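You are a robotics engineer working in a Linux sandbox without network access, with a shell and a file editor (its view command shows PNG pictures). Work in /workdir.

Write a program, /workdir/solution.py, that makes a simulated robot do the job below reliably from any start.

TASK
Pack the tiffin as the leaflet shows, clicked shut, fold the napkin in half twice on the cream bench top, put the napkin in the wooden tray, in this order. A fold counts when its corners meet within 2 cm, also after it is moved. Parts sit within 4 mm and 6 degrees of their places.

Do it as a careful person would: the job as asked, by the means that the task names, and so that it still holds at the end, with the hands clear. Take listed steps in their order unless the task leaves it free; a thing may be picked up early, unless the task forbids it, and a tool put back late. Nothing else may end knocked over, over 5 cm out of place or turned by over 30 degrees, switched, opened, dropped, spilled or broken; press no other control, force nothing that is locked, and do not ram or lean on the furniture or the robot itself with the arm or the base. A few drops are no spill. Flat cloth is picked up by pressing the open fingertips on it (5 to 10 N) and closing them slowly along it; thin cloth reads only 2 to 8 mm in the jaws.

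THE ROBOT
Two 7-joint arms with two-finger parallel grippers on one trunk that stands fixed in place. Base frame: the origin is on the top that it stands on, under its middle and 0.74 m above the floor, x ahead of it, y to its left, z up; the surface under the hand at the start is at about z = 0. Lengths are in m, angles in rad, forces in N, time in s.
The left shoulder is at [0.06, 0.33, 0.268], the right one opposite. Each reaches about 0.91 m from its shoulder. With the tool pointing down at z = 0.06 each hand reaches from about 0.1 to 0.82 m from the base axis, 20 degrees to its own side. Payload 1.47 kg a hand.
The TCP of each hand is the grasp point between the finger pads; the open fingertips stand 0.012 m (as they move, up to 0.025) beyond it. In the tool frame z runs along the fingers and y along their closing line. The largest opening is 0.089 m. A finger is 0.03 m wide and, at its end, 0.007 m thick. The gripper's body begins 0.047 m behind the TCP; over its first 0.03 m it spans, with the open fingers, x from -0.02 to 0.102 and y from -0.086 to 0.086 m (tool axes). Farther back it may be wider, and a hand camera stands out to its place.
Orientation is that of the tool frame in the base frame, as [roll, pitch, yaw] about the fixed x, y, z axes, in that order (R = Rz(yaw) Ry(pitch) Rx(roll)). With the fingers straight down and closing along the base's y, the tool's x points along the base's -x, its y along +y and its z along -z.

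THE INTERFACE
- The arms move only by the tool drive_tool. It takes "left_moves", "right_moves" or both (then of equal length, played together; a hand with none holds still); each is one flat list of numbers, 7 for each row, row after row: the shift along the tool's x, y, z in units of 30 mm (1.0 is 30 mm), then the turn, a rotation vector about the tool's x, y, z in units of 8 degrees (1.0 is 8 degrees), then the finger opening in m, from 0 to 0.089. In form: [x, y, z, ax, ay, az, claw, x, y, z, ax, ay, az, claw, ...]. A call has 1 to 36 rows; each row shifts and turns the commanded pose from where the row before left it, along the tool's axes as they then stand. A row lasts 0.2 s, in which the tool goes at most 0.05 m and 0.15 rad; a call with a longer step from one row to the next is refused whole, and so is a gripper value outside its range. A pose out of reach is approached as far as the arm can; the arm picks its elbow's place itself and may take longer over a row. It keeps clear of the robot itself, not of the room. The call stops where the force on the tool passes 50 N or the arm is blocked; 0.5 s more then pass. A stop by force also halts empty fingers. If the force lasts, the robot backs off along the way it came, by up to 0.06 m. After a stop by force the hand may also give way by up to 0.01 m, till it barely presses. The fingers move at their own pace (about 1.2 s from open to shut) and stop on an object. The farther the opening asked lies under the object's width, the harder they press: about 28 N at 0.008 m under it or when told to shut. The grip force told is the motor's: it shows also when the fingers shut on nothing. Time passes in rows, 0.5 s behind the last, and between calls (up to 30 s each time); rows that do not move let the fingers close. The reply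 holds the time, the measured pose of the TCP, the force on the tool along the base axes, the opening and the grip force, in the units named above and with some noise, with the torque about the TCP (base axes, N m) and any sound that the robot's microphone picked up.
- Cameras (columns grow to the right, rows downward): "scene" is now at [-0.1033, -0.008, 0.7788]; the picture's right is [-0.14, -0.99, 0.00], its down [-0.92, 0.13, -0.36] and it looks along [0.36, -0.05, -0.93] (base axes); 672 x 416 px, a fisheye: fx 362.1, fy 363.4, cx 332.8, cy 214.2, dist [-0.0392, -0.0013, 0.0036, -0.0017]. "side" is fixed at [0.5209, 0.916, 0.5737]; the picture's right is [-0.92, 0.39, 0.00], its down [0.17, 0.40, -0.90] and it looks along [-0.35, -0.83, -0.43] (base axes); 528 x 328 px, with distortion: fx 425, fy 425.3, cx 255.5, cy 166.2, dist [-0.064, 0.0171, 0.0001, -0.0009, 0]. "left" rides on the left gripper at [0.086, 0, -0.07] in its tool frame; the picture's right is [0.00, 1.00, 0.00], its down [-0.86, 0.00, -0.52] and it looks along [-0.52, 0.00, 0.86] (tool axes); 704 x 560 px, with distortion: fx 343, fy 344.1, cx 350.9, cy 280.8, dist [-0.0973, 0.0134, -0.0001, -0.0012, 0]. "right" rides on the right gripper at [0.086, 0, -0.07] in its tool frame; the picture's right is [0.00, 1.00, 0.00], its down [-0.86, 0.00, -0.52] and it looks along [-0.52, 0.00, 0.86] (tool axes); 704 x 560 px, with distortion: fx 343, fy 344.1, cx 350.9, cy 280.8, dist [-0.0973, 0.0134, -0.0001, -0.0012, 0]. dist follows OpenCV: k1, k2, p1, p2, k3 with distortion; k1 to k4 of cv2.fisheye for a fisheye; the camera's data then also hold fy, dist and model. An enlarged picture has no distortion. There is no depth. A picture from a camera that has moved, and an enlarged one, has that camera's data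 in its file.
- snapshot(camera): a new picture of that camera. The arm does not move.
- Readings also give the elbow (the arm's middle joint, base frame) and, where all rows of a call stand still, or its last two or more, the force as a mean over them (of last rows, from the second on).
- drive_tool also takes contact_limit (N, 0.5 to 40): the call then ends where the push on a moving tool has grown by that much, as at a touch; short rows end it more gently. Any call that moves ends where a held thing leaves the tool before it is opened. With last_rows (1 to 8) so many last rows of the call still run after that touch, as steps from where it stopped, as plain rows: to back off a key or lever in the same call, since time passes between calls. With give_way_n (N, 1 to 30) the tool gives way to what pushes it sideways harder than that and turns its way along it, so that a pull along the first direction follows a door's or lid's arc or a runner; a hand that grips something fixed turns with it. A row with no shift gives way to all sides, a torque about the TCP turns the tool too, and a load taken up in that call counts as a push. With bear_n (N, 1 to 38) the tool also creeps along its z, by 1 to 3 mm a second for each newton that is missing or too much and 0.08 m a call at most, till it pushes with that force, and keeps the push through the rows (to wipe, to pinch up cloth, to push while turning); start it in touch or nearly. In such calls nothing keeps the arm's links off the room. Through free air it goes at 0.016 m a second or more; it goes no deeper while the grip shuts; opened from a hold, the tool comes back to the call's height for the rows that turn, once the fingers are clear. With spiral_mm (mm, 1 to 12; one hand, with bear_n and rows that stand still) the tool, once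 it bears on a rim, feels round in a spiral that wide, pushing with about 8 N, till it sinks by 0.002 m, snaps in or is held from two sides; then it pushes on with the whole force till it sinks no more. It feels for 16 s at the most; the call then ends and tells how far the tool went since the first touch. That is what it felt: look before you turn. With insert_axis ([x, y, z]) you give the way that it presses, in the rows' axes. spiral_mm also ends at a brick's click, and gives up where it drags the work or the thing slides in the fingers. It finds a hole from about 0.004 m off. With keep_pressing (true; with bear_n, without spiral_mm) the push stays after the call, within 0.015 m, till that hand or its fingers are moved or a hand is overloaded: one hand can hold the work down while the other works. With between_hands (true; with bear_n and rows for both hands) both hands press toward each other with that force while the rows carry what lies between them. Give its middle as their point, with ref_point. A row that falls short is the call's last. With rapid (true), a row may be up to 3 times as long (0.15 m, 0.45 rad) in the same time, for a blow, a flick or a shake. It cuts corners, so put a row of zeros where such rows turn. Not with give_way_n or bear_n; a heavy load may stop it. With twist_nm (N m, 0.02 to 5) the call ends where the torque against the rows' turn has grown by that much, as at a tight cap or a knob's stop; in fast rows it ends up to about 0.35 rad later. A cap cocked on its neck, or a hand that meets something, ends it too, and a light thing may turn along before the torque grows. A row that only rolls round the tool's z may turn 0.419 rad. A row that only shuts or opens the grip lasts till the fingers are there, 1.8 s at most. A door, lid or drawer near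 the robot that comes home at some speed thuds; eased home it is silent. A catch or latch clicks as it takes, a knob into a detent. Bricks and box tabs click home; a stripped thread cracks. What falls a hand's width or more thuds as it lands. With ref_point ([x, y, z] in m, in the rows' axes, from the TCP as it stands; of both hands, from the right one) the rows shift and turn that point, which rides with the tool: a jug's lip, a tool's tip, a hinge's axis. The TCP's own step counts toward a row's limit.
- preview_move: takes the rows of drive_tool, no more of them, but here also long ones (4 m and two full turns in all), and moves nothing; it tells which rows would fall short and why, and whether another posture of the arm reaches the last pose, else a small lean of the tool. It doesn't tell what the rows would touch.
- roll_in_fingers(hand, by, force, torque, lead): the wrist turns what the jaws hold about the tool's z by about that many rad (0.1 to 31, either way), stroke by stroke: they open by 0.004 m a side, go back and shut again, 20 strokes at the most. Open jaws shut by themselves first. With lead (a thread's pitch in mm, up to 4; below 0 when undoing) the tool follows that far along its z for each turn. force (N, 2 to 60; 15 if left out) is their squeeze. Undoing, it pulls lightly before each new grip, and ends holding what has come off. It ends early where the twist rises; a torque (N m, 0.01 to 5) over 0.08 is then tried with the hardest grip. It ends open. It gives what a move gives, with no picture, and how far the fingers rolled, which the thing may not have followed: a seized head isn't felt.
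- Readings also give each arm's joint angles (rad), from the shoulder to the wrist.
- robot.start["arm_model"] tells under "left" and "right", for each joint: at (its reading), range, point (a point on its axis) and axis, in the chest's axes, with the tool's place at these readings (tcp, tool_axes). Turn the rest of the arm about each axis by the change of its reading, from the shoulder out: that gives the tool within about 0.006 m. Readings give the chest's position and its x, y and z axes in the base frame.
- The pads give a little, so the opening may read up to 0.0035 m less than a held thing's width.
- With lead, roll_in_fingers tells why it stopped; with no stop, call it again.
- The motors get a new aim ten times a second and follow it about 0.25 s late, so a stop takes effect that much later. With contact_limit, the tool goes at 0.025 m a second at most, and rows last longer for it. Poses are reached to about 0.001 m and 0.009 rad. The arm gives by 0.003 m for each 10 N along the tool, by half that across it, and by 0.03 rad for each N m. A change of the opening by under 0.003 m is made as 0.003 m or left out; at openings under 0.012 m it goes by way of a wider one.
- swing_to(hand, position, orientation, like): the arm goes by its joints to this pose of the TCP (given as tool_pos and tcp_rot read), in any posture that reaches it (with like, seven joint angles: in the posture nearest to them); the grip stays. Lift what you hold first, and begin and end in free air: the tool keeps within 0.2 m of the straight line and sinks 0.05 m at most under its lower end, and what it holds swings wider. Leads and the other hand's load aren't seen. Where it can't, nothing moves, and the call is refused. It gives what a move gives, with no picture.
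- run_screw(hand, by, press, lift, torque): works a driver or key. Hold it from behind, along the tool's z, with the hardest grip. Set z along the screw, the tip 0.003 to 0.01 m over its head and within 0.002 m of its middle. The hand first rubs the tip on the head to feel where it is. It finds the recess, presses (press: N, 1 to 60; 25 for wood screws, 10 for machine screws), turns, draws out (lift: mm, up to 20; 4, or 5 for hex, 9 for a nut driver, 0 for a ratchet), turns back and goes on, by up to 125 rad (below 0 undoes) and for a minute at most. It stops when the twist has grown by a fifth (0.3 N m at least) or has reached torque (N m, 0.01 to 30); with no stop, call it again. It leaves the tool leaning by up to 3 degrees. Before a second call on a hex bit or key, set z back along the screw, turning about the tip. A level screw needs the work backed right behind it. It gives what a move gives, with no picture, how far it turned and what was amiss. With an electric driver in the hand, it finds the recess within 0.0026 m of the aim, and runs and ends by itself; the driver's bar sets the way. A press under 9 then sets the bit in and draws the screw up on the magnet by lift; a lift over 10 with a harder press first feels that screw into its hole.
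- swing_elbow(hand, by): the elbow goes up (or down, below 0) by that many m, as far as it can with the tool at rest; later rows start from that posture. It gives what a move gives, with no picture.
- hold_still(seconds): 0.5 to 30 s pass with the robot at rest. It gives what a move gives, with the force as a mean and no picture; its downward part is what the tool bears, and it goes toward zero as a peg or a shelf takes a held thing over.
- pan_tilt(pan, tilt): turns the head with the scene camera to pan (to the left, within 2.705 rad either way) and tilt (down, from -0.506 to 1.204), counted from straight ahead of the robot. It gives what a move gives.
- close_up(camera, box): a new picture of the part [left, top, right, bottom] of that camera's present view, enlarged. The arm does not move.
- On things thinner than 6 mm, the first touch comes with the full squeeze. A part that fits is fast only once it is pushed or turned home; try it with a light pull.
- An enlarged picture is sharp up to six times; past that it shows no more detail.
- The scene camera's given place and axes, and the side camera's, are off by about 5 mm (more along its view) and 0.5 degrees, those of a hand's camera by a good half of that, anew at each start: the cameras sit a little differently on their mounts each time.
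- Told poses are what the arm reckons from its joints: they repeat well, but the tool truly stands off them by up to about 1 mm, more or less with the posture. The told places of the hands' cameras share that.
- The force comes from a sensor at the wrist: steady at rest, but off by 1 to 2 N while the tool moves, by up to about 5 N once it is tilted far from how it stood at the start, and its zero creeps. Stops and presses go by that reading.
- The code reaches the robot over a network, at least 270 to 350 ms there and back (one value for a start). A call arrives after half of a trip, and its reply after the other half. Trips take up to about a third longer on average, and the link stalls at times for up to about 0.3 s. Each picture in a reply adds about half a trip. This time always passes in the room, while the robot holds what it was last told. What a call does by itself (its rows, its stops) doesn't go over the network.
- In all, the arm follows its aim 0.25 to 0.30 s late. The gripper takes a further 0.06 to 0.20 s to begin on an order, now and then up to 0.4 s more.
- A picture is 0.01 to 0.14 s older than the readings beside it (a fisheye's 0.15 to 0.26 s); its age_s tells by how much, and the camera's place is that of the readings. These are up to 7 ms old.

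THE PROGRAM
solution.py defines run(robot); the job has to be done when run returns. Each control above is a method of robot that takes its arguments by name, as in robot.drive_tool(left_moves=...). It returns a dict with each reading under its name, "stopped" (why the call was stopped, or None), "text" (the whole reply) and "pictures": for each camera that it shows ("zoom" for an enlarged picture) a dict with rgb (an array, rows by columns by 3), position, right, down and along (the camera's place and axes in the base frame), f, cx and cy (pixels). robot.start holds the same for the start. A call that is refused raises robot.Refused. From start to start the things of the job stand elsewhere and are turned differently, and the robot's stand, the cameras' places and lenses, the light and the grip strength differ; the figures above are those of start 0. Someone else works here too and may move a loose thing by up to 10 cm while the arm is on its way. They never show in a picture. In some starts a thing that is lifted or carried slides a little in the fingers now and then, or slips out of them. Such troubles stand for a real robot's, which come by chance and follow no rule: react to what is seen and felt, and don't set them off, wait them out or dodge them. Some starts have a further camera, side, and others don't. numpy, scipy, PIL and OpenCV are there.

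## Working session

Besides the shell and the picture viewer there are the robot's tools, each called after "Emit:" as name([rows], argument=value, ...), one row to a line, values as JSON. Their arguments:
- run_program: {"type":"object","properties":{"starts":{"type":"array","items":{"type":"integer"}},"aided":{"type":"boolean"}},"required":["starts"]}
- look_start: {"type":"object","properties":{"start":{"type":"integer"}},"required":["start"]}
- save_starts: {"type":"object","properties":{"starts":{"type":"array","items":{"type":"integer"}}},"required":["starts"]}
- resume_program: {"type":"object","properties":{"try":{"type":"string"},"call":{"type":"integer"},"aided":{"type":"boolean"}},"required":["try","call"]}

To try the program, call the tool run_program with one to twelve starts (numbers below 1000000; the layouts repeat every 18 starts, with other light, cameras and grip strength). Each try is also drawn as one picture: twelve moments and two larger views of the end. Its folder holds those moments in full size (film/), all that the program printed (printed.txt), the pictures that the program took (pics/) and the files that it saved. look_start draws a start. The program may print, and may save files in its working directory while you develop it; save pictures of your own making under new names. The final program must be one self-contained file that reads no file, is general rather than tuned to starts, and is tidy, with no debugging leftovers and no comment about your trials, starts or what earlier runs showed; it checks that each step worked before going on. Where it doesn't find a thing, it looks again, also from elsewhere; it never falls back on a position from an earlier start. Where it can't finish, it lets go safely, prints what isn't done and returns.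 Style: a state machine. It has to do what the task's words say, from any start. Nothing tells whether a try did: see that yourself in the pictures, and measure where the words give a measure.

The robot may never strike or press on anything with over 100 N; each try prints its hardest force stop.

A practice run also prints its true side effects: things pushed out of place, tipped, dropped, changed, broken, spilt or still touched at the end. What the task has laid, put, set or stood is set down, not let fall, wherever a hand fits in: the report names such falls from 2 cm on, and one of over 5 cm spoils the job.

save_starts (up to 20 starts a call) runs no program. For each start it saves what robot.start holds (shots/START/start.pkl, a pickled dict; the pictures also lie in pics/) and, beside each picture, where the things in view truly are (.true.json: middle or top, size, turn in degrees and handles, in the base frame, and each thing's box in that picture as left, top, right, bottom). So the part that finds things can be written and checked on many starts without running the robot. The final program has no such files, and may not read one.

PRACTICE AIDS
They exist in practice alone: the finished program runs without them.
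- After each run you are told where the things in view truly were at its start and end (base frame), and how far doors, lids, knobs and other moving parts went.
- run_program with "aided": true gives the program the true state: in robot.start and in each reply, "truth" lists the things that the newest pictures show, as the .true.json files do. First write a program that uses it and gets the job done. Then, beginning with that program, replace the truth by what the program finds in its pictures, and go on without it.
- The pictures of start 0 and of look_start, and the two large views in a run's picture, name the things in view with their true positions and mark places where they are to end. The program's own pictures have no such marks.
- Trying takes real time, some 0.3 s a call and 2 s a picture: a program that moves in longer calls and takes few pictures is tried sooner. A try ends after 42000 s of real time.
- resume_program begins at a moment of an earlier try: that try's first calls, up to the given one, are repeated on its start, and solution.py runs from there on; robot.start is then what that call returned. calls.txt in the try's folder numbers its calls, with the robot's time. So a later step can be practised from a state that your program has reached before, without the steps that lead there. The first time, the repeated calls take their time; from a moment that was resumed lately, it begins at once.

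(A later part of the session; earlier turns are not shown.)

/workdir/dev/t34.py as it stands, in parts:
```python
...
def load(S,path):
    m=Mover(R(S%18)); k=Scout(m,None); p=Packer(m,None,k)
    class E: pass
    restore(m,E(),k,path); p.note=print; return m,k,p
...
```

```bash
cd /workdir
cat dev/e_n.py dev/v1.py dev/x_common.py; for d in runs/107_start*; do echo "== $d"; cat $d/printed.txt | cut -c1-400; done
```

```text
# napkin-only experiment: the empty carrier is put beyond the board; VARIANTS[START] sets globals
def away(job):
    m,k=job.mover,job.scout; arm=m.left; start=k.carrier; b=m.room.board
    post,side=choices((0,1),np.array([90,-90])*DEG); g=by_tips(shift(POSTS[post]+0.112*Z)@pointing(side),0.0096)
    goal=upright((0.4,b[1,3]+0.26,0),yaw_of(start)); mid=upright((0.38,start[1,3],0.08),yaw_of(start))
    way=[raised(start@g,0.07),start@g,raised(start@g,0.08),mid@g,raised(goal@g,0.08),raised(goal@g,0.004)]
    gaps,post=m.plan(arm,way,0.04,['carrier'],m.right.body(m.resting[m.right],OPEN)); i=gaps.argmax(); way=[w[i] for w in way]
    m.rest(m.right); m.travel(arm,way[0],post[i]); m.grip(arm,0.04); m.go(arm,way[1]); m.grip(arm,0)
    with suppress(Setback): m.go(arm,*way[2:],step=0.025)
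    m.grip(arm,0.04); m.lift(arm,0.1); k.record_carrier(goal)
    m.room.tubes['parts']=[tube(apply(b,(dx,0,0.05)),0.11) for dx in (-0.06,0.06)]+SPOON.tubes(b@shift(HOLDER))
def napkin_notes(job,s):
    f=job.folder; old=f.note; st={}
    def layers(tag):
        c=s.corners(); i0,i1=st['top']; j0,j1=[(2*a-b)%4 for a,b in ((i0,i1),(i1,i0))]
        if tag=='strip':
            c=apply(inverse(f.hem),c); d=c[[j0,j1]]-c[[i0,i1]]; st['s']=-d[:,1].mean()
            return f'S short{mm(d[:,0])} along{mm(d[:,1])} z{mm(c[:,2].max())}'.replace(', ',',')
        order=[i1,j1,j0,i0] if f.sense<0 else [i0,j0,j1,i1]
        fr=f.quarter if tag!='hung' and tag!='laid' else st['fr']
        if tag in ('hung','laid'): fr=upright(place_of(f.mover.left.pose),heading(place_of(f.mover.right.pose-f.mover.left.pose))-np.pi/2*f.sense)
        c=apply(inverse(fr),c)[order]; d=c[1:]-c[0]
        return f'{tag} x{mm(-d[:,2] if tag=="hung" else -d[:,0])} y{mm(-d[:,1]*f.sense)}'.replace(', ',',')+('' if tag=='hung' else f' ={mm(spread(c))}')
    def note(tag,*a):
        old(tag,*a)
        if tag=='sight' and 'top' not in st and job.stage==1: st['c']=s.corners()
        if tag=='w' and job.stage==1:
            st['top']=[(int(norm(st['c']-place_of(t.pose)).argmin())+2*int(f.tops[0].pose[1,3]+f.tops[1].pose[1,3]>2*f.middle[1]))%4 for t in f.tops]
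        st['fr']=None
        if tag=='site' and job.stage==2: print('lean',a[0],end=' ')
        if tag in ('strip','hung','quarter','mid') and 'top' in st: print(layers(tag),*([f'seen{mm(a[2] if tag=="quarter" else 0)}'[:0]]),end='| ')
        if tag=='w' and job.stage>1: print('w',mm(np.array(a[0])*10),end=' ')
    f.note=note; plain=f.pinch
    def pinch(holds,width,roll=0.0,lag=0.0):
        if job.stage!=2 or len(holds)<2 or not PROBE: return plain(holds,width,roll,lag)
        m=f.mover; i0,i1=st['top']; j0,j1=[(2*a-b)%4 for a,b in ((i0,i1),(i1,i0))]; get=lambda: apply(inverse(f.hem),s.corners())[[i0,j0,i1,j1]]; c0=get()
        def tell():
            d=(get()-c0)[:,1]*[1,1,-1,-1]; print(f'{min(a.width for a in holds)*1000:.0f}:',mm(d[0]+d[2]),mm(d[0]-d[1]),mm(d[2]-d[3]),end='; ')
        m.drive({arm:[jaws(*hold,width,height) for height in (0.03,0.007)] for arm,hold in holds.items()},step=0.018)
        m.rows({arm:[(arm.aim,width)]*8 for arm in holds},bear_n=FORCE,keep_pressing=True)
        widths=np.linspace(width,0.012,int(width/STEP))[1:]; k=max(len(widths)//3,1)
        for part in (widths[:k],widths[k:],[0,0,0]):
            with suppress(Slipped): m.rows({arm:[(arm.aim,w) for w in part] for arm in holds},bear_n=FORCE,keep_pressing=True)
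            tell()
        f.follow({arm:[jaws(*hold,0,0.008)]*3 for arm,hold in holds.items()}); tell(); f.note('w',[arm.width for arm in holds])
    f.pinch=pinch; return st
PROBE,FORCE,STEP,WANT,TRAY=True,8,0.004,1,False
def attempt(step,*a):
    try: return step(*a)
    except Setback as e: print(f'[{step.__name__}: {str(e)[:60]}]',end=' ')
def run(robot):
    try:
        job=Job(robot); s=hook(job,robot); f=job.folder; name,values=VARIANTS[START]; print(name,end=': ')
        for key,value in values.items(): setattr(f,key,value) if key.islower() else globals().update({key:value})
        for n in range(3):
            if attempt(job.survey,n): break
        attempt(job.uncover,0); job.calibrate(0); away(job); st=napkin_notes(job,s); job.stage=0
        g=f.inspect()
        if attempt(f.draw_clear,g): g=f.inspect(); print('cleared',len(g.pairs()),end=' ')
        for n in range(3):
            pair=f.flat_pair(g)
            if pair: break
            try: f.spread(g)
            except Setback as e: print('[spread',str(e)[:40],']',end=' '); job.recover(e)
            g=f.inspect()
        print('spreads',n,end=' '); job.stage=1; job.note('STATE','first_fold'); f.first_fold(pair); job.stage=2
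        attempt(f.check_strip); print('sense',f.sense,end=' '); f.sense=WANT*(-1 if st.get('s',1)>0 else 1); f.offsets=[-f.sense*d for d in values.get('toward',(0,0))]
        job.note('STATE','second_fold'); f.second_fold(); attempt(f.check_quarter,0); job.note('STATE','stow')
        if TRAY: job.scout.find_tray(job.mover.right); f.face_tray(); attempt(f.check_quarter,0); job.note('STATE','stow'); f.stow(CREASE_DEPTH); attempt(job.check_tray,0)
    except Exception: print(traceback.format_exc()[-200:].replace('^','').replace('~',''))
PROBE,WANT,TRAY=False,1,True
CONST=np.c_[SECOND_FOLD[:,:2],[0,-1,-1,-1,-1,-1,-1]]; BIG=(.9,.75,.6,.45,.3)
def rolled(l): return [(-0.02,0.2,0),(0.02,0.15,l),(-0.125,0.03,l),(-0.148,0.016,l)]
SV=dict(U={},R4=dict(FIRST_FOLD=rolled(.4)),L6={},C6=dict(SECOND_FOLD=CONST),C9=dict(SECOND_FOLD=CONST,LEANS=BIG),L9=dict(LEANS=BIG))
def V(*names): return ' '.join(names), {k:v for n in names for k,v in SV[n].items()}
VARIANTS={2:V('U','L6'),6:V('U','C6'),5:V('U','L9'),3:V('R4','C6'),7:V('R4','L6'),1:V('U','C9'),
          4:V('R4','L9'),8:V('U','L6'),17:V('U','C6'),15:V('U','C9'),0:V('R4','L6'),11:V('U','L9')}

import os
np.set_printoptions(precision=3, suppress=True, linewidth=200)
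class Spy:
    def __init__(self, m, robot):
        self.t = {t['name']: t for t in robot.start.get('truth', [])}; self.m = m; call = m.call; self.n = 0
        def spy(control, **kw):
            try: r = call(control, **kw)
            except Setback as why: print('REFUSED', str(why)[:250], *([mm(kw['position']), np.round(kw['like'], 2), 'from', mm(place_of(m.arms[kw['hand'] == 'right'].pose)), np.round(m.arms[kw['hand'] == 'right'].joints, 2)] if 'like' in kw else []), file=open('log.txt', 'a')); raise
            self.n += 1
            for t in r.get('truth', []): self.t[t['name']] = t
            if 'time_s' in r: self.time = r['time_s']
            self.text = r['text']
            return r
        m.call = spy
    def corners(self, cam='scene'):
        self.m.call('snapshot', camera=cam); return np.array(self.t['napkin']['own_corners'])
def spread(c): return norm(c[:, None] - c).max()
def mm(x): return np.round(np.array(x) * 1000).astype(int).tolist()
START = int(os.getcwd().split('start')[-1]) if 'start' in os.getcwd() else 0
def room_from_truth(room, t, packed=True):
    k = t['tiffin carrier']; C = upright([*k['centre'][:2], 0], k['yaw']*DEG) @ shift([-0.011, 0.022, 0])
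    f = lambda x, y: tuple(apply(C, [x, y, 0])[:2])
    T = lambda x, y, r, z: tube((*f(x, y), z), r)
    room.tubes['carrier'] = [T(0, 0, 0.058, 0.008), T(0, -0.0785, 0.023, 0.012), T(0.0744, 0, 0.013, 0.037), T(0.0507, 0, 0.007, 0.155), T(-0.0507, 0, 0.007, 0.155)]
    room.tubes['tiffin'] = [T(0, 0, 0.06, 0.185), T(0, -0.0785, 0.023, 0.045), T(0.0744, 0, 0.015, 0.125)]
    k = t['napkin tray']; room.tray = upright([*k['top'][:2], 0], k['yaw']*DEG)
    k = t.get('yellow chopping board', {'centre': [0.35, 0.475] if t.get('tiffin spoon', {'centre': [1]})['centre'][0] > 0.18 else [0.3, 0.525], 'yaw': -90}); room.board = upright([*k['centre'][:2], 0], (k['yaw']+90)*DEG)
    k = t['leaflet']; room.leaflet = upright([*k['centre'][:2], 0], (k['yaw']+90)*DEG) @ shift([-0.0965, 0, 0])
    room.right = min(-0.44, room.tray[1, 3] - 0.18); room.front = t['cream bench top']['top'][0] + 0.38
    return C
def why(m, arm, goals, width, ignore=(), partner=NOBODY):
    goals = in_pieces([goals], 0.1, 0.6)[0]; out = []
    for swing in (0, 1, -1):
        joints = arm.seeds(goals[0][None], swing)
        for n, g in enumerate(goals):
            joints, ok = arm.solve(g[None], joints)
            if not ok[0]: out.append(f'ik@{n}/{len(goals)} {np.round(joints[0], 1)}'); break
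            column, upper, fore, _, hand = arm.balls(joints[0], width); links = np.vstack([upper, fore])
            terms = dict(hand=m.room.gap(hand, ignore), links=m.room.gap(links) - 0.01, self=ball_gap(hand, np.vstack([column, upper, MAST])) - 0.012, mast=ball_gap(links, MAST) - 0.015, fore=ball_gap(fore, column) + 0.01, partner=ball_gap(np.vstack([links, hand]), partner) - 0.016)
            k = min(terms, key=terms.get)
            if terms[k] < 0: out.append(f'{k}{mm(terms[k])}@{n}/{len(goals)}'); break
        else: return 'ok'
    return ','.join(out)
def setup(robot):
    m = Mover(robot); s = Spy(m, robot); e = Eyes(m); f = Folder(m, e)
    room_from_truth(m.room, s.t)
    def note(*a):
        c = s.corners() if a[0] in ('back', 'over', 'done', 'done2', 'hung', 'done3') else None
        if c is not None:
            c = apply(inverse(f.sheet), c)
            if a[0] in ('hung', 'done3'): c = c - c.mean(0)
        print(*a, *([] if c is None else [str(mm(c)).replace(' ', '')]), *([mm(spread(c))] if a[0] in ('done2', 'done3') else []), end='\n' if a[0] in ('done', 'done2', 'done3') else '; ')
        return c
    f.note = note
    return m, s, e, f
== runs/107_start0
R4 L6: cleared 1 spreads 1 S short[5,-1] along[-6,-5] z2 | sense -1 lean 0.6 w [36, 31] hung x[4,9,-12] y[-2,-20,-16] | quarter x[0,4,-28] y[-2,-15,-30] =41 | [check_quarter: the corners of the second fold do not meet] quarter x[1,4,-27] y[-1,-15,-30] =40 | [check_quarter: the corners of the second fold do not meet] w [21] mid x[1,4,-28] y[0,-14,-28] =40 | quarter x[9,13,-15] y[7,-7,-21] =37 | [ch
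== runs/107_start1
U C9: spreads 1 S short[4,5] along[-5,-6] z2 | sense -1 lean 0.9 w [32, 28] hung x[3,9,-11] y[2,9,-5] | quarter x[6,10,-12] y[11,16,2] =26 | quarter x[6,11,-11] y[10,16,2] =26 | w [21] mid x[7,12,-10] y[11,17,2] =26 | quarter x[16,21,-1] y[16,21,7] =30 | [check_tray: the corners of the second fold do not meet] 
== runs/107_start11
U L9: spreads 1 S short[5,6] along[-5,-8] z1 | sense -1 lean 0.9 w [27, 27] hung x[-7,23,-3] y[2,22,13] | quarter x[-7,18,-19] y[5,29,5] =44 | quarter x[-7,17,-20] y[4,28,6] =43 | w [17] mid x[-6,18,-19] y[4,29,5] =44 | quarter x[8,27,-2] y[6,32,4] =43 | [check_tray: the corners of the second fold do not meet] 
== runs/107_start15
U C9: cleared 1 spreads 1 S short[7,7] along[-6,-8] z5 | sense -1 lean 0.6 w [28, 28] hung x[7,20,-8] y[3,14,7] | quarter x[10,24,-14] y[16,33,4] =47 | [check_quarter: the corners of the second fold do not meet] quarter x[11,25,-14] y[16,32,4] =48 | [check_quarter: the corners of the second fold do not meet] w [16] mid x[15,29,-9] y[17,33,6] =47 | quarter x[25,40,0] y[22,38,10] =55 | [check_tray: 
== runs/107_start17
U C6: [survey: the board is not to be seen] spreads 1 S short[4,6] along[-6,-7] z2 | sense -1 lean 0.6 w [77, 32] hung x[4,4,-6] y[9,-4,-6] | quarter x[2,3,-21] y[10,-10,-20] =38 | quarter x[2,4,-20] y[9,-10,-20] =37 | w [36] mid x[2,3,-21] y[9,-11,-20] =38 | quarter x[6,14,1] y[11,-6,-13] =25 | [check_tray: the corners of the second fold do not meet] 
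== runs/107_start2
U L6: cleared 1 spreads 1 S short[4,6] along[-4,-6] z8 | sense -1 lean 0.6 w [32, 32] hung x[1,15,-7] y[2,5,3] | quarter x[-3,8,-35] y[3,6,-3] =44 | quarter x[0,12,-32] y[12,17,8] =44 | w [16] mid x[6,18,-26] y[15,19,10] =44 | quarter x[15,27,-4] y[18,24,1] =39 | [check_tray: the corners of the second fold do not meet] 
== runs/107_start3
R4 C6: cleared 0 spreads 1 S short[-130,-100] along[-6,7] z22 | [check_strip: the corners of the first fold do not meet] sense None lean 0.45 w [31, 31] hung x[40,52,41] y[-118,-122,-25] | quarter x[-3,6,-2] y[-130,-135,-39] =136 | quarter x[3,14,3] y[-135,-138,-50] =140 | [check_quarter: the corners of the second fold do not meet] w [31] mid x[5,16,4] y[-133,-136,-47] =138 | quarter x[6,20,4] y[-
== runs/107_start4
R4 L9: cleared 1 spreads 1 S short[5,3] along[-3,-5] z1 | sense -1 lean 0.9 w [32, 32] hung x[-3,16,-2] y[-7,-6,-15] | quarter x[-3,15,-6] y[0,1,-12] =25 | quarter x[-2,15,-6] y[0,1,-12] =24 | [check_quarter: the corners of the second fold do not meet] w [32] mid x[0,19,-1] y[1,0,-13] =24 | quarter x[1,24,17] y[3,2,-5] =24 | [check_tray: the corners of the second fold do not meet] 
== runs/107_start5
U L9: spreads 1 S short[4,6] along[-5,-7] z2 | sense -1 lean 0.6 w [32, 32] hung x[3,6,-10] y[-6,-1,-7] | quarter x[1,2,-21] y[1,6,-8] =26 | quarter x[1,1,-21] y[2,7,-7] =26 | w [20] mid x[5,5,-18] y[2,7,-7] =27 | quarter x[16,16,-5] y[10,14,-1] =26 | [check_tray: the corners of the second fold do not meet] 
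== runs/107_start6
U C6: cleared 1 spreads 1 S short[3,3] along[-7,-8] z2 | sense -1 lean 0.6 w [87, 28] hung x[-1,35,4] y[6,20,13] | quarter x[-1,24,-18] y[6,16,11] =42 | [check_quarter: the corners of the second fold do not meet] quarter x[-1,24,-17] y[6,16,9] =42 | [check_quarter: the corners of the second fold do not meet] w [19] mid x[5,29,-12] y[7,17,10] =42 | quarter x[8,33,-8] y[12,24,-3] =49 | [check_tray: 
== runs/107_start7
R4 L6: cleared 1 spreads 1 S short[5,2] along[-2,-5] z2 | sense -1 lean 0.6 w [27, 27] hung x[2,1,-4] y[-2,-2,2] | quarter x[0,-4,-19] y[2,8,0] =19 | quarter x[0,-4,-19] y[2,8,0] =19 | w [15] mid x[1,-1,-16] y[3,8,0] =17 | quarter x[11,11,-3] y[8,12,4] =17 | 
== runs/107_start8
U L6: cleared 1 spreads 1 S short[8,5] along[-3,-6] z1 | sense -1 lean 0.45 w [27, 31] hung x[3,11,-11] y[13,5,-10] | quarter x[2,6,-34] y[14,5,3] =40 | quarter x[2,6,-34] y[14,4,2] =40 | w [20] mid x[3,8,-32] y[14,5,1] =40 | quarter x[14,19,-8] y[20,11,-6] =34 | [check_tray: the corners of the second fold do not meet] 
```

```bash
cd /workdir && python3 - <<'EOF'
import json,glob
f=sorted(glob.glob('shots/1/pics/*scene*.true.json'))[0]
d=json.load(open(f))
for t in (d if isinstance(d,list) else d.get('things',d)):
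    print(json.dumps(t)[:420])
EOF
cat runs/107_start7/log.txt | cut -c1-220 | tail -50
```

```text
{"name": "tiffin carrier", "centre": [0.271, 0.029, 0.077], "size": [0.138, 0.16, 0.153], "yaw": -91.0, "tilt": 0, "foot_top_z": [0.0, 0.153], "box": [305, 141, 368, 217]}
{"name": "yellow tin", "centre": [0.462, 0.327, 0.029], "size": [0.087, 0.087, 0.04], "yaw": -92.0, "tilt": 0, "foot_top_z": [0.009, 0.049], "box": [213, 94, 249, 129]}
{"name": "green tin", "centre": [0.457, 0.207, 0.029], "size": [0.087, 0.087, 0.04], "yaw": -92.0, "tilt": 0, "foot_top_z": [0.009, 0.049], "box": [256, 96, 293, 131]}
{"name": "red tin", "centre": [0.345, 0.332, 0.029], "size": [0.087, 0.087, 0.04], "yaw": -92.0, "tilt": 0, "foot_top_z": [0.009, 0.049], "box": [201, 129, 239, 167]}
{"name": "pickle pot", "centre": [0.257, 0.372, 0.022], "size": [0.036, 0.036, 0.025], "yaw": -92.0, "tilt": 0, "foot_top_z": [0.009, 0.034], "box": [190, 171, 207, 188]}
{"name": "steel cover", "centre": [0.336, 0.185, 0.022], "size": [0.086, 0.086, 0.026], "yaw": 90.0, "tilt": 0, "foot_top_z": [0.009, 0.035], "box": [258, 141, 293, 173]}
{"name": "tiffin spoon", "centre": [0.206, 0.372, 0.066], "size": [0.027, 0.01, 0.107], "yaw": -92.0, "tilt": 2, "foot_top_z": [0.013, 0.12], "box": [175, 179, 193, 198]}
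{"name": "salt pot", "centre": [0.254, 0.308, 0.027], "size": [0.036, 0.036, 0.036], "yaw": -92.0, "tilt": 0, "foot_top_z": [0.009, 0.045], "box": [212, 170, 230, 191]}
{"name": "pickle lid", "centre": [0.251, 0.245, 0.016], "size": [0.042, 0.042, 0.013], "yaw": 88.0, "tilt": 0, "foot_top_z": [0.009, 0.022], "box": [237, 176, 255, 195]}
{"name": "carrying handle", "centre": [0.156, 0.197, 0.014], "size": [0.122, 0.018, 0.043], "yaw": 128.0, "tilt": 93, "foot_top_z": [-0.002, 0.03], "box": [238, 211, 288, 248]}
{"name": "salt lid", "centre": [0.249, 0.177, 0.016], "size": [0.042, 0.042, 0.013], "yaw": 88.0, "tilt": 0, "foot_top_z": [0.009, 0.022], "box": [264, 179, 283, 197]}
{"name": "napkin", "centre": [0.356, -0.18, 0.014], "corners": [[0.315, -0.033, 0.001], [0.316, -0.288, 0.006], [0.505, -0.216, 0.003], [0.415, -0.05, 0.004]], "top_z": 0.049, "own_corners": [[0.338, -0.231, 0.001], [0.256, -0.178, 0.03], [0.315, -0.033, 0.001], [0.505, -0.216, 0.003]], "lies_open": 0.41, "box": [364, 114, 465, 196]}
{"name": "cream bench top", "top": [0.332, -0.075, 0.0], "size": [1.18, 0.78], "yaw": 90.0}
{"name": "napkin tray", "top": [0.317, -0.454, 0.005], "size": [0.216, 0.216], "yaw": -84.0}
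{"name": "leaflet", "centre": [0.603, -0.175, 0.133], "size": [0.42, 0.193, 0.265], "yaw": -87.0, "tilt": 0, "foot_top_z": [0.0, 0.265], "box": [343, -1, 524, 124]}
{"name": "yellow chopping board", "centre": [0.345, 0.272, 0.023], "size": [0.25, 0.34, 0.045], "yaw": -92.0, "tilt": 0, "foot_top_z": [0.0, 0.045], "box": [184, 99, 302, 221]}
12 survey [0.41, 0.87, 0.42]
12 carrier 0.37
28 carrier 0.53
32 carrier 0.63
42 draw left [2, 40, 0] 0 11
51 check ([1, 0], 0.5) 0.66
58 grip 0.01
66 carrier 0.68
70 carrier 0.67
102 mount [1, 1] [1, 0, -1, -1, 2, -2] [0.76, 0.69, 0.68]
122 mount [-1, -1] [1, 0, 1, 0, -5, 9] [0.68, 0.66, 0.62]
155 room 3 51 0
155 slide right [-38, 14, 0] 0
177 pair 265 -46 [0.85 0.67 0.03 0.26]
177 site [290, 168] -90 (-1, -1)
198 lean 0.0 0.0 0.0
198 sight 0.81 [-2, -2]
198 sight 0.54 [3, -2]
220 w [0.002, 0.002]
235 hang True 0.1346
252 pair 295 1 [0.82 0.87 0.86 0.85]
252 STATE first_fold call 91
252 site [305, -102] -90 (-1, -1)
274 lean 0.0 0.0 0.0
274 sight 0.89 [1, 0]
274 sight 0.86 [2, 1]
294 w [0.0024, 0.002]
301 hang True 0.133
323 strip [152, 305] 302 across [-1, -3] along [3, -4] [0.89 0.87] true [[6,-153,1],[-1,147,1],[-3,152,2],[1,-151,1]]
323 STATE second_fold call 117
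323 site 0.6 [350, 78] -151 [0.3  0.15] 8 20
350 sight 0.84 [3, 1]
350 sight 0.89 [0, 0]
370 w [0.0027, 0.0027]
373 hung
383 laid [0.0027, 0.0027]
394 quarter [153, 153] beyond [-3, 0] top [153, 153] 0.87 true [[-75,-72,1],[-79,-77,1],[-79,-79,2],[-60,-79,1]] 19
394 STATE stow call 138
400 refit tray [-3, 1, 0] 0.91
400 slide right [-23, -113, -3] -118
433 quarter [155, 153] beyond [1, -2] top [154, 153] 0.88 true [[-73,-73,1],[-77,-79,1],[-77,-81,2],[-58,-81,1]] 19
433 STATE stow call 153
433 stow right 1 0.15 0.0
449 w [0.0015]
449 mid
456 end
463 quarter [159, 154] beyond [10, 0] top [149, 154] 0.88 true [[-83,-70,6],[-83,-74,7],[-72,-82,9],[-69,-78,6]] 17
463 in tray 81
```

```bash
cd /workdir && cat dev/e_o.py dev/v3.py dev/x_job.py dev/job.sh dev/build.sh; grep -h "STATE second_fold" runs/107_start*/log.txt | tr '\n' ';'; ls runs/107_start*/ -d; grep -H " strip " runs/107_start*/log.txt | cut -c1-60; grep -H "site \[" runs/107_start*/log.txt | awk '{print}' | cut -c10-70 | tr '\n' ';'
```

```text
# fold-over experiment; V[START] = (run, call, globals)
LIP, END_NIP, TILT, LAG, LEAN, PEAK, LAND, WIPE, FORCE = 0.027, 0.042, 3 * DEG, 1, 0.6, 0.17, 0.014, 0.008, 8
def arc(lean): return np.array([(0, .115, 0), (.045, .10, -.4 * lean), (.08, .072, -.8 * lean), (.107, .04, -lean), (SIDE / 2 - LIP, LAND, -lean)])
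def wipe(lean): return np.array([(SIDE / 2 - LIP + 0.004, LAND + 0.002, -lean), (SIDE / 2 + 0.012, LAND + 0.002, -lean), (SIDE / 2 + 0.012, 0.1, -lean)])
def dragged(peak):
    """How far the near end comes to lie from the hands when they are so high."""
    free = SIDE - LIP; pull = 0.33 * (free - peak) * 0.8
    return free - np.sqrt(peak ** 2 + 2 * peak * pull) + pull * np.arccosh(1 + peak / pull)
def fold_over(f, tell):
    m, arms, line = f.mover, f.mover.arms, f.hem @ MIDLINE
    start = LIP - SIDE / 2
    manner, peaks, aways = choices(range(len(SPLAYS)), (0.1, 0.12, 0.14, 0.16, 0.18), (0.01, 0.035, 0.06, 0.09, 0.12)); splays = SPLAYS[manner].T
    creases = line @ shift(vector(start - aways + dragged(peaks) - SIDE / 2, 0 * peaks))
    tops = line @ shift(vector(-aways, 0 * aways, peaks))
    ways = chained(over_strip(line, [(start - END_NIP / 2, h) for h in (0.2, 0)], splays, END_NIP), over_strip(tops, [(start, 0)], splays), over_strip(creases, [*arc(LEAN), *wipe(LEAN)], splays))
    gaps, postures = m.plan_both(ways, 0.016); first = m.plan_both([w[:2] for w in ways], END_NIP)[0]; gaps = np.minimum(gaps, first)
    room = m.room.free_top(apply(creases, [(0, -0.075, 0), (0, 0.075, 0)])).min(1)
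    best = best_of(np.minimum(gaps, room - 0.01), np.minimum(gaps, 0.015) - 0.01 * sum(splays) - 0.06 * peaks + np.minimum(room, 0.025), 'no room'); splays, peak, away = splays[:, best], peaks[best], aways[best]
    print('splay', splays, 'peak', peak, away, 'gap', mm(gaps[best]), mm(room[best]))
    f.take_up(over_strip(line, [(start - END_NIP / 2, 0.2)], splays, END_NIP), postures[best], END_NIP)
    f.both(over_strip(line, [(start - END_NIP / 2, 0.1)], splays, END_NIP))
    far, near = Corner(f.hem @ CORNERS[1], f.tops[1].hems, 1), Corner(f.hem @ CORNERS[0], f.tops[0].hems, 1); holds = {}
    for arm, end, splay, across in zip(arms, (-1, 1), splays, (0.003, 0.088)):
        seen = hem_at(f.sight(arm, far, (0.001, across)), 1) @ MIDLINE
        holds[arm] = pin_on(seen, start, aside=end * STRIP_HALF) @ turn(X, end * splay), -end
    tell('flat', line)
    if LAG < 0: holds = {arm: (pin @ shift(END_NIP * X), side) for arm, (pin, side) in holds.items()}
    f.pinch(holds, END_NIP, TILT, LAG); print('w', [a.width for a in arms], end=' '); tell('pinched', line)
    for a in arms: f.eyes.close_up(a.name, apply(a.pose, 0.01 * Z), 0.05)
    f.both(over_strip(line, [(start, 0.05), (start - away, peak)], splays), step=0.012); tell('peak', line)
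    crease = creases[best]; middle = apply(crease, 0.12 * X)
    g = Gingham(f.eyes.close_up('left', middle, 0.11), middle, 0.13); x, y, _ = local(crease, g.cloth())
    crease = crease @ shift((np.quantile(x[abs(y) < 0.06], 0.99) - SIDE / 2) * X); near.pose = crease @ inverse(MIDLINE) @ CORNERS[0]
    seen = [hem_at(f.sight(arm, near, (across, 0.001)), 0) @ MIDLINE for arm, across in zip(arms, (0.003, 0.088))]
    print('guess', mm(local(line, place_of(creases[best]))[0]), mm(local(line, place_of(crease))[0]), [mm(local(line, place_of(q))[:2]) for q in seen])
    crease = blend(*seen, 0.5)
    f.both(over_strip(crease, arc(LEAN)[:3], splays), step=0.012); tell('over', crease)
    f.both(over_strip(crease, arc(LEAN)[3:], splays), step=0.008); tell('down', crease)
    f.eyes.close_up('left', apply(m.left.pose, 0.01 * Z), 0.07)
    ways = over_strip(crease, wipe(LEAN), splays, 0.016)
    m.rows({arm: [(arm.aim, 0.012), *[(way[0], 0.016)] * 3] for arm, way in zip(arms, ways)}); tell('open', crease)
    f.both([w[1:2] for w in ways], step=0.005); tell('wiped', crease)
    f.both([w[2:] for w in ways]); f.eyes.close_up('left', apply(crease, 0.075 * X), 0.12); tell('done', crease)
    f.quarter = crease @ shift(SIDE / 4 * X) @ turn(Z, np.pi)
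def teller(f, s):
    c = apply(inverse(f.hem @ MIDLINE), s.corners()); top = norm(s.corners()[:, None] - [place_of(t.pose) for t in f.tops]).argmin(0)
    i0, i1 = ((0, 1) if c[0, 0] > c[1, 0] else (1, 0)); j0, j1 = [(2 * a - b) % 4 for a, b in ((i0, i1), (i1, i0))]
    def tell(tag, frame):
        c = apply(inverse(frame), s.corners())[[j1, i1, i0, j0]]
        print(tag, str(mm(c)).replace(' ', ''), *([f'={mm(spread(c))}'] if spread(c) < 0.1 else []), end='; ')
    return tell
def run(robot):
    try:
        r, call, values = V[START]; globals().update(values); mend_start(robot); job = Job(robot); BASE[0] = call; s = hook(job, robot)
        revive(job, f'/workdir/runs/{r:03d}_start{START}/st_{call}.pkl'); job.eyes.look('left'); job.eyes.look('right')
        fold_over(job.folder, teller(job.folder, s))
    except Exception: print(traceback.format_exc()[-400:].replace('^', '').replace('~', ''))
V={2:(105,120,{}),1:(104,94,{}),8:(104,99,{}),6:(104,128,{}),11:(104,109,{}),5:(104,107,{})}

import pickle, traceback
def hook(job, robot):
    m, e, k, p, f = job.mover, job.eyes, job.scout, job.packer, job.folder
    s = Spy(m, robot); log = open('log.txt', 'a')
    def true_carrier():
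        t = s.t['tiffin carrier']; return upright([*t['centre'][:2], t['foot_top_z'][0]], t['yaw'] * DEG) @ shift([-0.011, 0.022, 0])
    def note(tag, *a):
        a = list(a)
        try:
            if tag in ('find', 'confirm', 'seat'):
                part, frame = a[:2]; t = s.t[{'cover': 'steel cover', 'handle': 'carrying handle', 'spoon': 'tiffin spoon', 'carrier': 'carrying handle'}.get(part.name, part.name)]
                if frame is not None:
                    own = {'handle': 0.0185 * Z, 'carrier': 0.0185 * Z, 'spoon': (0.005, 0, 0.053)}.get(part.name) if part.name in ('handle', 'spoon', 'carrier') else part.height / 2 * Z
                    frame = mm(apply(frame, own) - t['centre'])
                a[:2] = part.name, frame
                if tag == 'seat': a += ['true', mm(apply(inverse(true_carrier()), t['centre']) - part.seat), t['tilt']]
            if tag == 'check': d = inverse(true_carrier()) @ a[0]; a[0] = (mm(place_of(d)[:2]), round(float(yaw_of(d) / DEG), 1))
            if tag in ('strip', 'quarter'):
                c = apply(inverse(f.hem if tag == 'strip' else f.quarter), np.array(s.t['napkin']['own_corners']))
                a += ['true', str(mm(c)).replace(' ', ''), *([mm(spread(c))] if tag == 'quarter' else [])]
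        except KeyError: a = [x.name if hasattr(x, 'name') else mm(place_of(x)) if getattr(x, 'shape', 0) == (4, 4) else x for x in a]
        if tag == 'STATE':
            a += ['call', BASE[0] + s.n]
            pickle.dump(dict(state=a[0], room=m.room.__dict__, mounts=e.mounts, whites=e.whites, carrier=k.carrier, places=k.places, seated=k.seated, tried=p.tried, clicked=p.clicked, waiting=[q.name for q in job.waiting], spreads=job.spreads, to_do=job.to_do, aims=[(q.aim, q.opening) for q in m.arms],
                             folder={n: ([(c.pose, c.hems, c.score) for c in v] if n == 'tops' and v else v) for n, v in f.__dict__.items() if n in ('middle', 'hem', 'tops', 'sense', 'quarter')}), open(f'st_{BASE[0] + s.n}.pkl', 'wb'))
        print(f'{getattr(s, "time", 0):.0f}', tag, *a, file=log, flush=True)
    k.note = p.note = m.note = f.note = job.note = note
    return s
BASE = [0]
def revive(job, path):
    m, e, k, p, f = job.mover, job.eyes, job.scout, job.packer, job.folder
    d = pickle.load(open(path, 'rb')); m.room.__dict__.update(d['room']); e.mounts, e.whites = d['mounts'], d['whites']; k.carrier, k.places, k.seated = d['carrier'], d['places'], d['seated']
    p.tried, p.clicked = d.get('tried', {}), d.get('clicked', set()); job.waiting = [NAMED[n] for n in d.get('waiting', [n.name for n in PARTS if n.name not in k.seated])]; job.spreads = d.get('spreads', 0)
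    job.to_do = d.get('to_do', job.to_do); f.__dict__.update(d.get('folder', {}))
    if f.tops: f.tops = [Corner(*c) for c in f.tops]
    for arm, (aim, opening) in zip(m.arms, d.get('aims', [])): arm.aim, arm.opening = aim, opening
    return d.get('state')
def mend_start(robot):
    st = dict(pickle.load(open(f'/workdir/shots/{START % 18}/start.pkl', 'rb'))); st.update({k: v for k, v in robot.start.items() if k not in ('pictures', 'truth')})
    st['truth'] = robot.start.get('truth', []); robot.start = st
RESUME = {}
def run(robot):
    try:
        if START in RESUME:
            assert robot.start['time_s'] > 1, 'resume driver on a fresh start'
            r, call, *more = RESUME[START]; mend_start(robot); job = Job(robot); BASE[0] = call; hook(job, robot)
            state = revive(job, f'/workdir/runs/{r:03d}_start{START}/' + (more[0] if more else f'st_{call}.pkl')); job.eyes.look('left'); job.eyes.look('right')
            job.run(getattr(job, more[1] if more[1:] else state))
        else: job = Job(robot); hook(job, robot); job.run(job.survey)
    except Exception: print(traceback.format_exc()[-700:])
#!/bin/bash
# job.sh ['START: (run, call[, pkl, state])', ...] [extra devfile]
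cd /workdir; echo "RESUME = {$1}" > /tmp/e_job.py
dev/build.sh dev/x_common.py dev/x_job.py $2 /tmp/e_job.py; python3 -c "import solution"
#!/bin/bash
cd /workdir; cat src/*.py > dev/lib.py; cat dev/lib.py "$@" > solution.py; python3 -m py_compile solution.py
309 STATE second_fold call 120;252 STATE second_fold call 88;274 STATE second_fold call 104;276 STATE second_fold call 103;325 STATE second_fold call 117;317 STATE second_fold call 120;306 STATE second_fold call 114;323 STATE second_fold call 118;300 STATE second_fold call 109;331 STATE second_fold call 126;323 STATE second_fold call 117;271 STATE second_fold call 97;runs/107_start0/
runs/107_start1/
runs/107_start11/
runs/107_start15/
runs/107_start17/
runs/107_start2/
runs/107_start3/
runs/107_start4/
runs/107_start5/
runs/107_start6/
runs/107_start7/
runs/107_start8/
runs/107_start0/log.txt:309 strip [151, 304] 302 across [-1,
runs/107_start1/log.txt:252 strip [152, 305] 303 across [-1,
runs/107_start11/log.txt:274 strip [152, 306] 304 across [-2
runs/107_start15/log.txt:276 strip [151, 307] 304 across [-2
runs/107_start17/log.txt:325 strip [152, 305] 303 across [-2
runs/107_start2/log.txt:317 strip [152, 307] 305 across [-2,
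runs/107_start3/log.txt:306 strip [147, 308] 304 across [10,
runs/107_start4/log.txt:323 strip [152, 304] 303 across [-2,
runs/107_start5/log.txt:300 strip [152, 306] 304 across [-2,
runs/107_start6/log.txt:331 strip [151, 307] 303 across [-2,
runs/107_start7/log.txt:323 strip [152, 305] 302 across [-1,
runs/107_start8/log.txt:271 strip [153, 305] 304 across [-1,
start0/log.txt:177 site [275, 27] -90 (-1, -1);start0/log.txt:251 site [305, -183] -90 (-1, -1);start1/log.txt:105 site [290, 106] -90 (-1, -1);start1/log.txt:189 site [290, -89] -90 (-1, -1);start11/log.txt:138 site [290, 59] -90 (1, -1);start11/log.txt:212 site [260, -91] -100 (1, -1);start15/log.txt:131 site [290, 227] -90 (-1, -1);start15/log.txt:206 site [290, -43] -90 (1, 1);start17/log.txt:151 site [275, 226] -90 (-1, -1);start17/log.txt:242 site [275, -29] -80 (1, 1);start2/log.txt:183 site [290, 183] -90 (-1, -1);start2/log.txt:248 site [305, -72] -90 (-1, -1);start3/log.txt:165 site [320, 217] -90 (1, 1);start3/log.txt:243 site [245, 52] -150 (-1, -1);start4/log.txt:172 site [290, 110] -90 (-1, -1);start4/log.txt:252 site [305, -100] -90 (-1, -1);start5/log.txt:157 site [305, 178] -90 (-1, -1);start5/log.txt:233 site [305, -62] -90 (-1, -1);start6/log.txt:180 site [275, -3] -90 (-1, -1);start6/log.txt:269 site [290, -213] -90 (-1, -1);start7/log.txt:177 site [290, 168] -90 (-1, -1);start7/log.txt:252 site [305, -102] -90 (-1, -1);start8/log.txt:134 site [290, 171] -90 (-1, -1);start8/log.txt:204 site [290, -69] -90 (-1, -1);
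```

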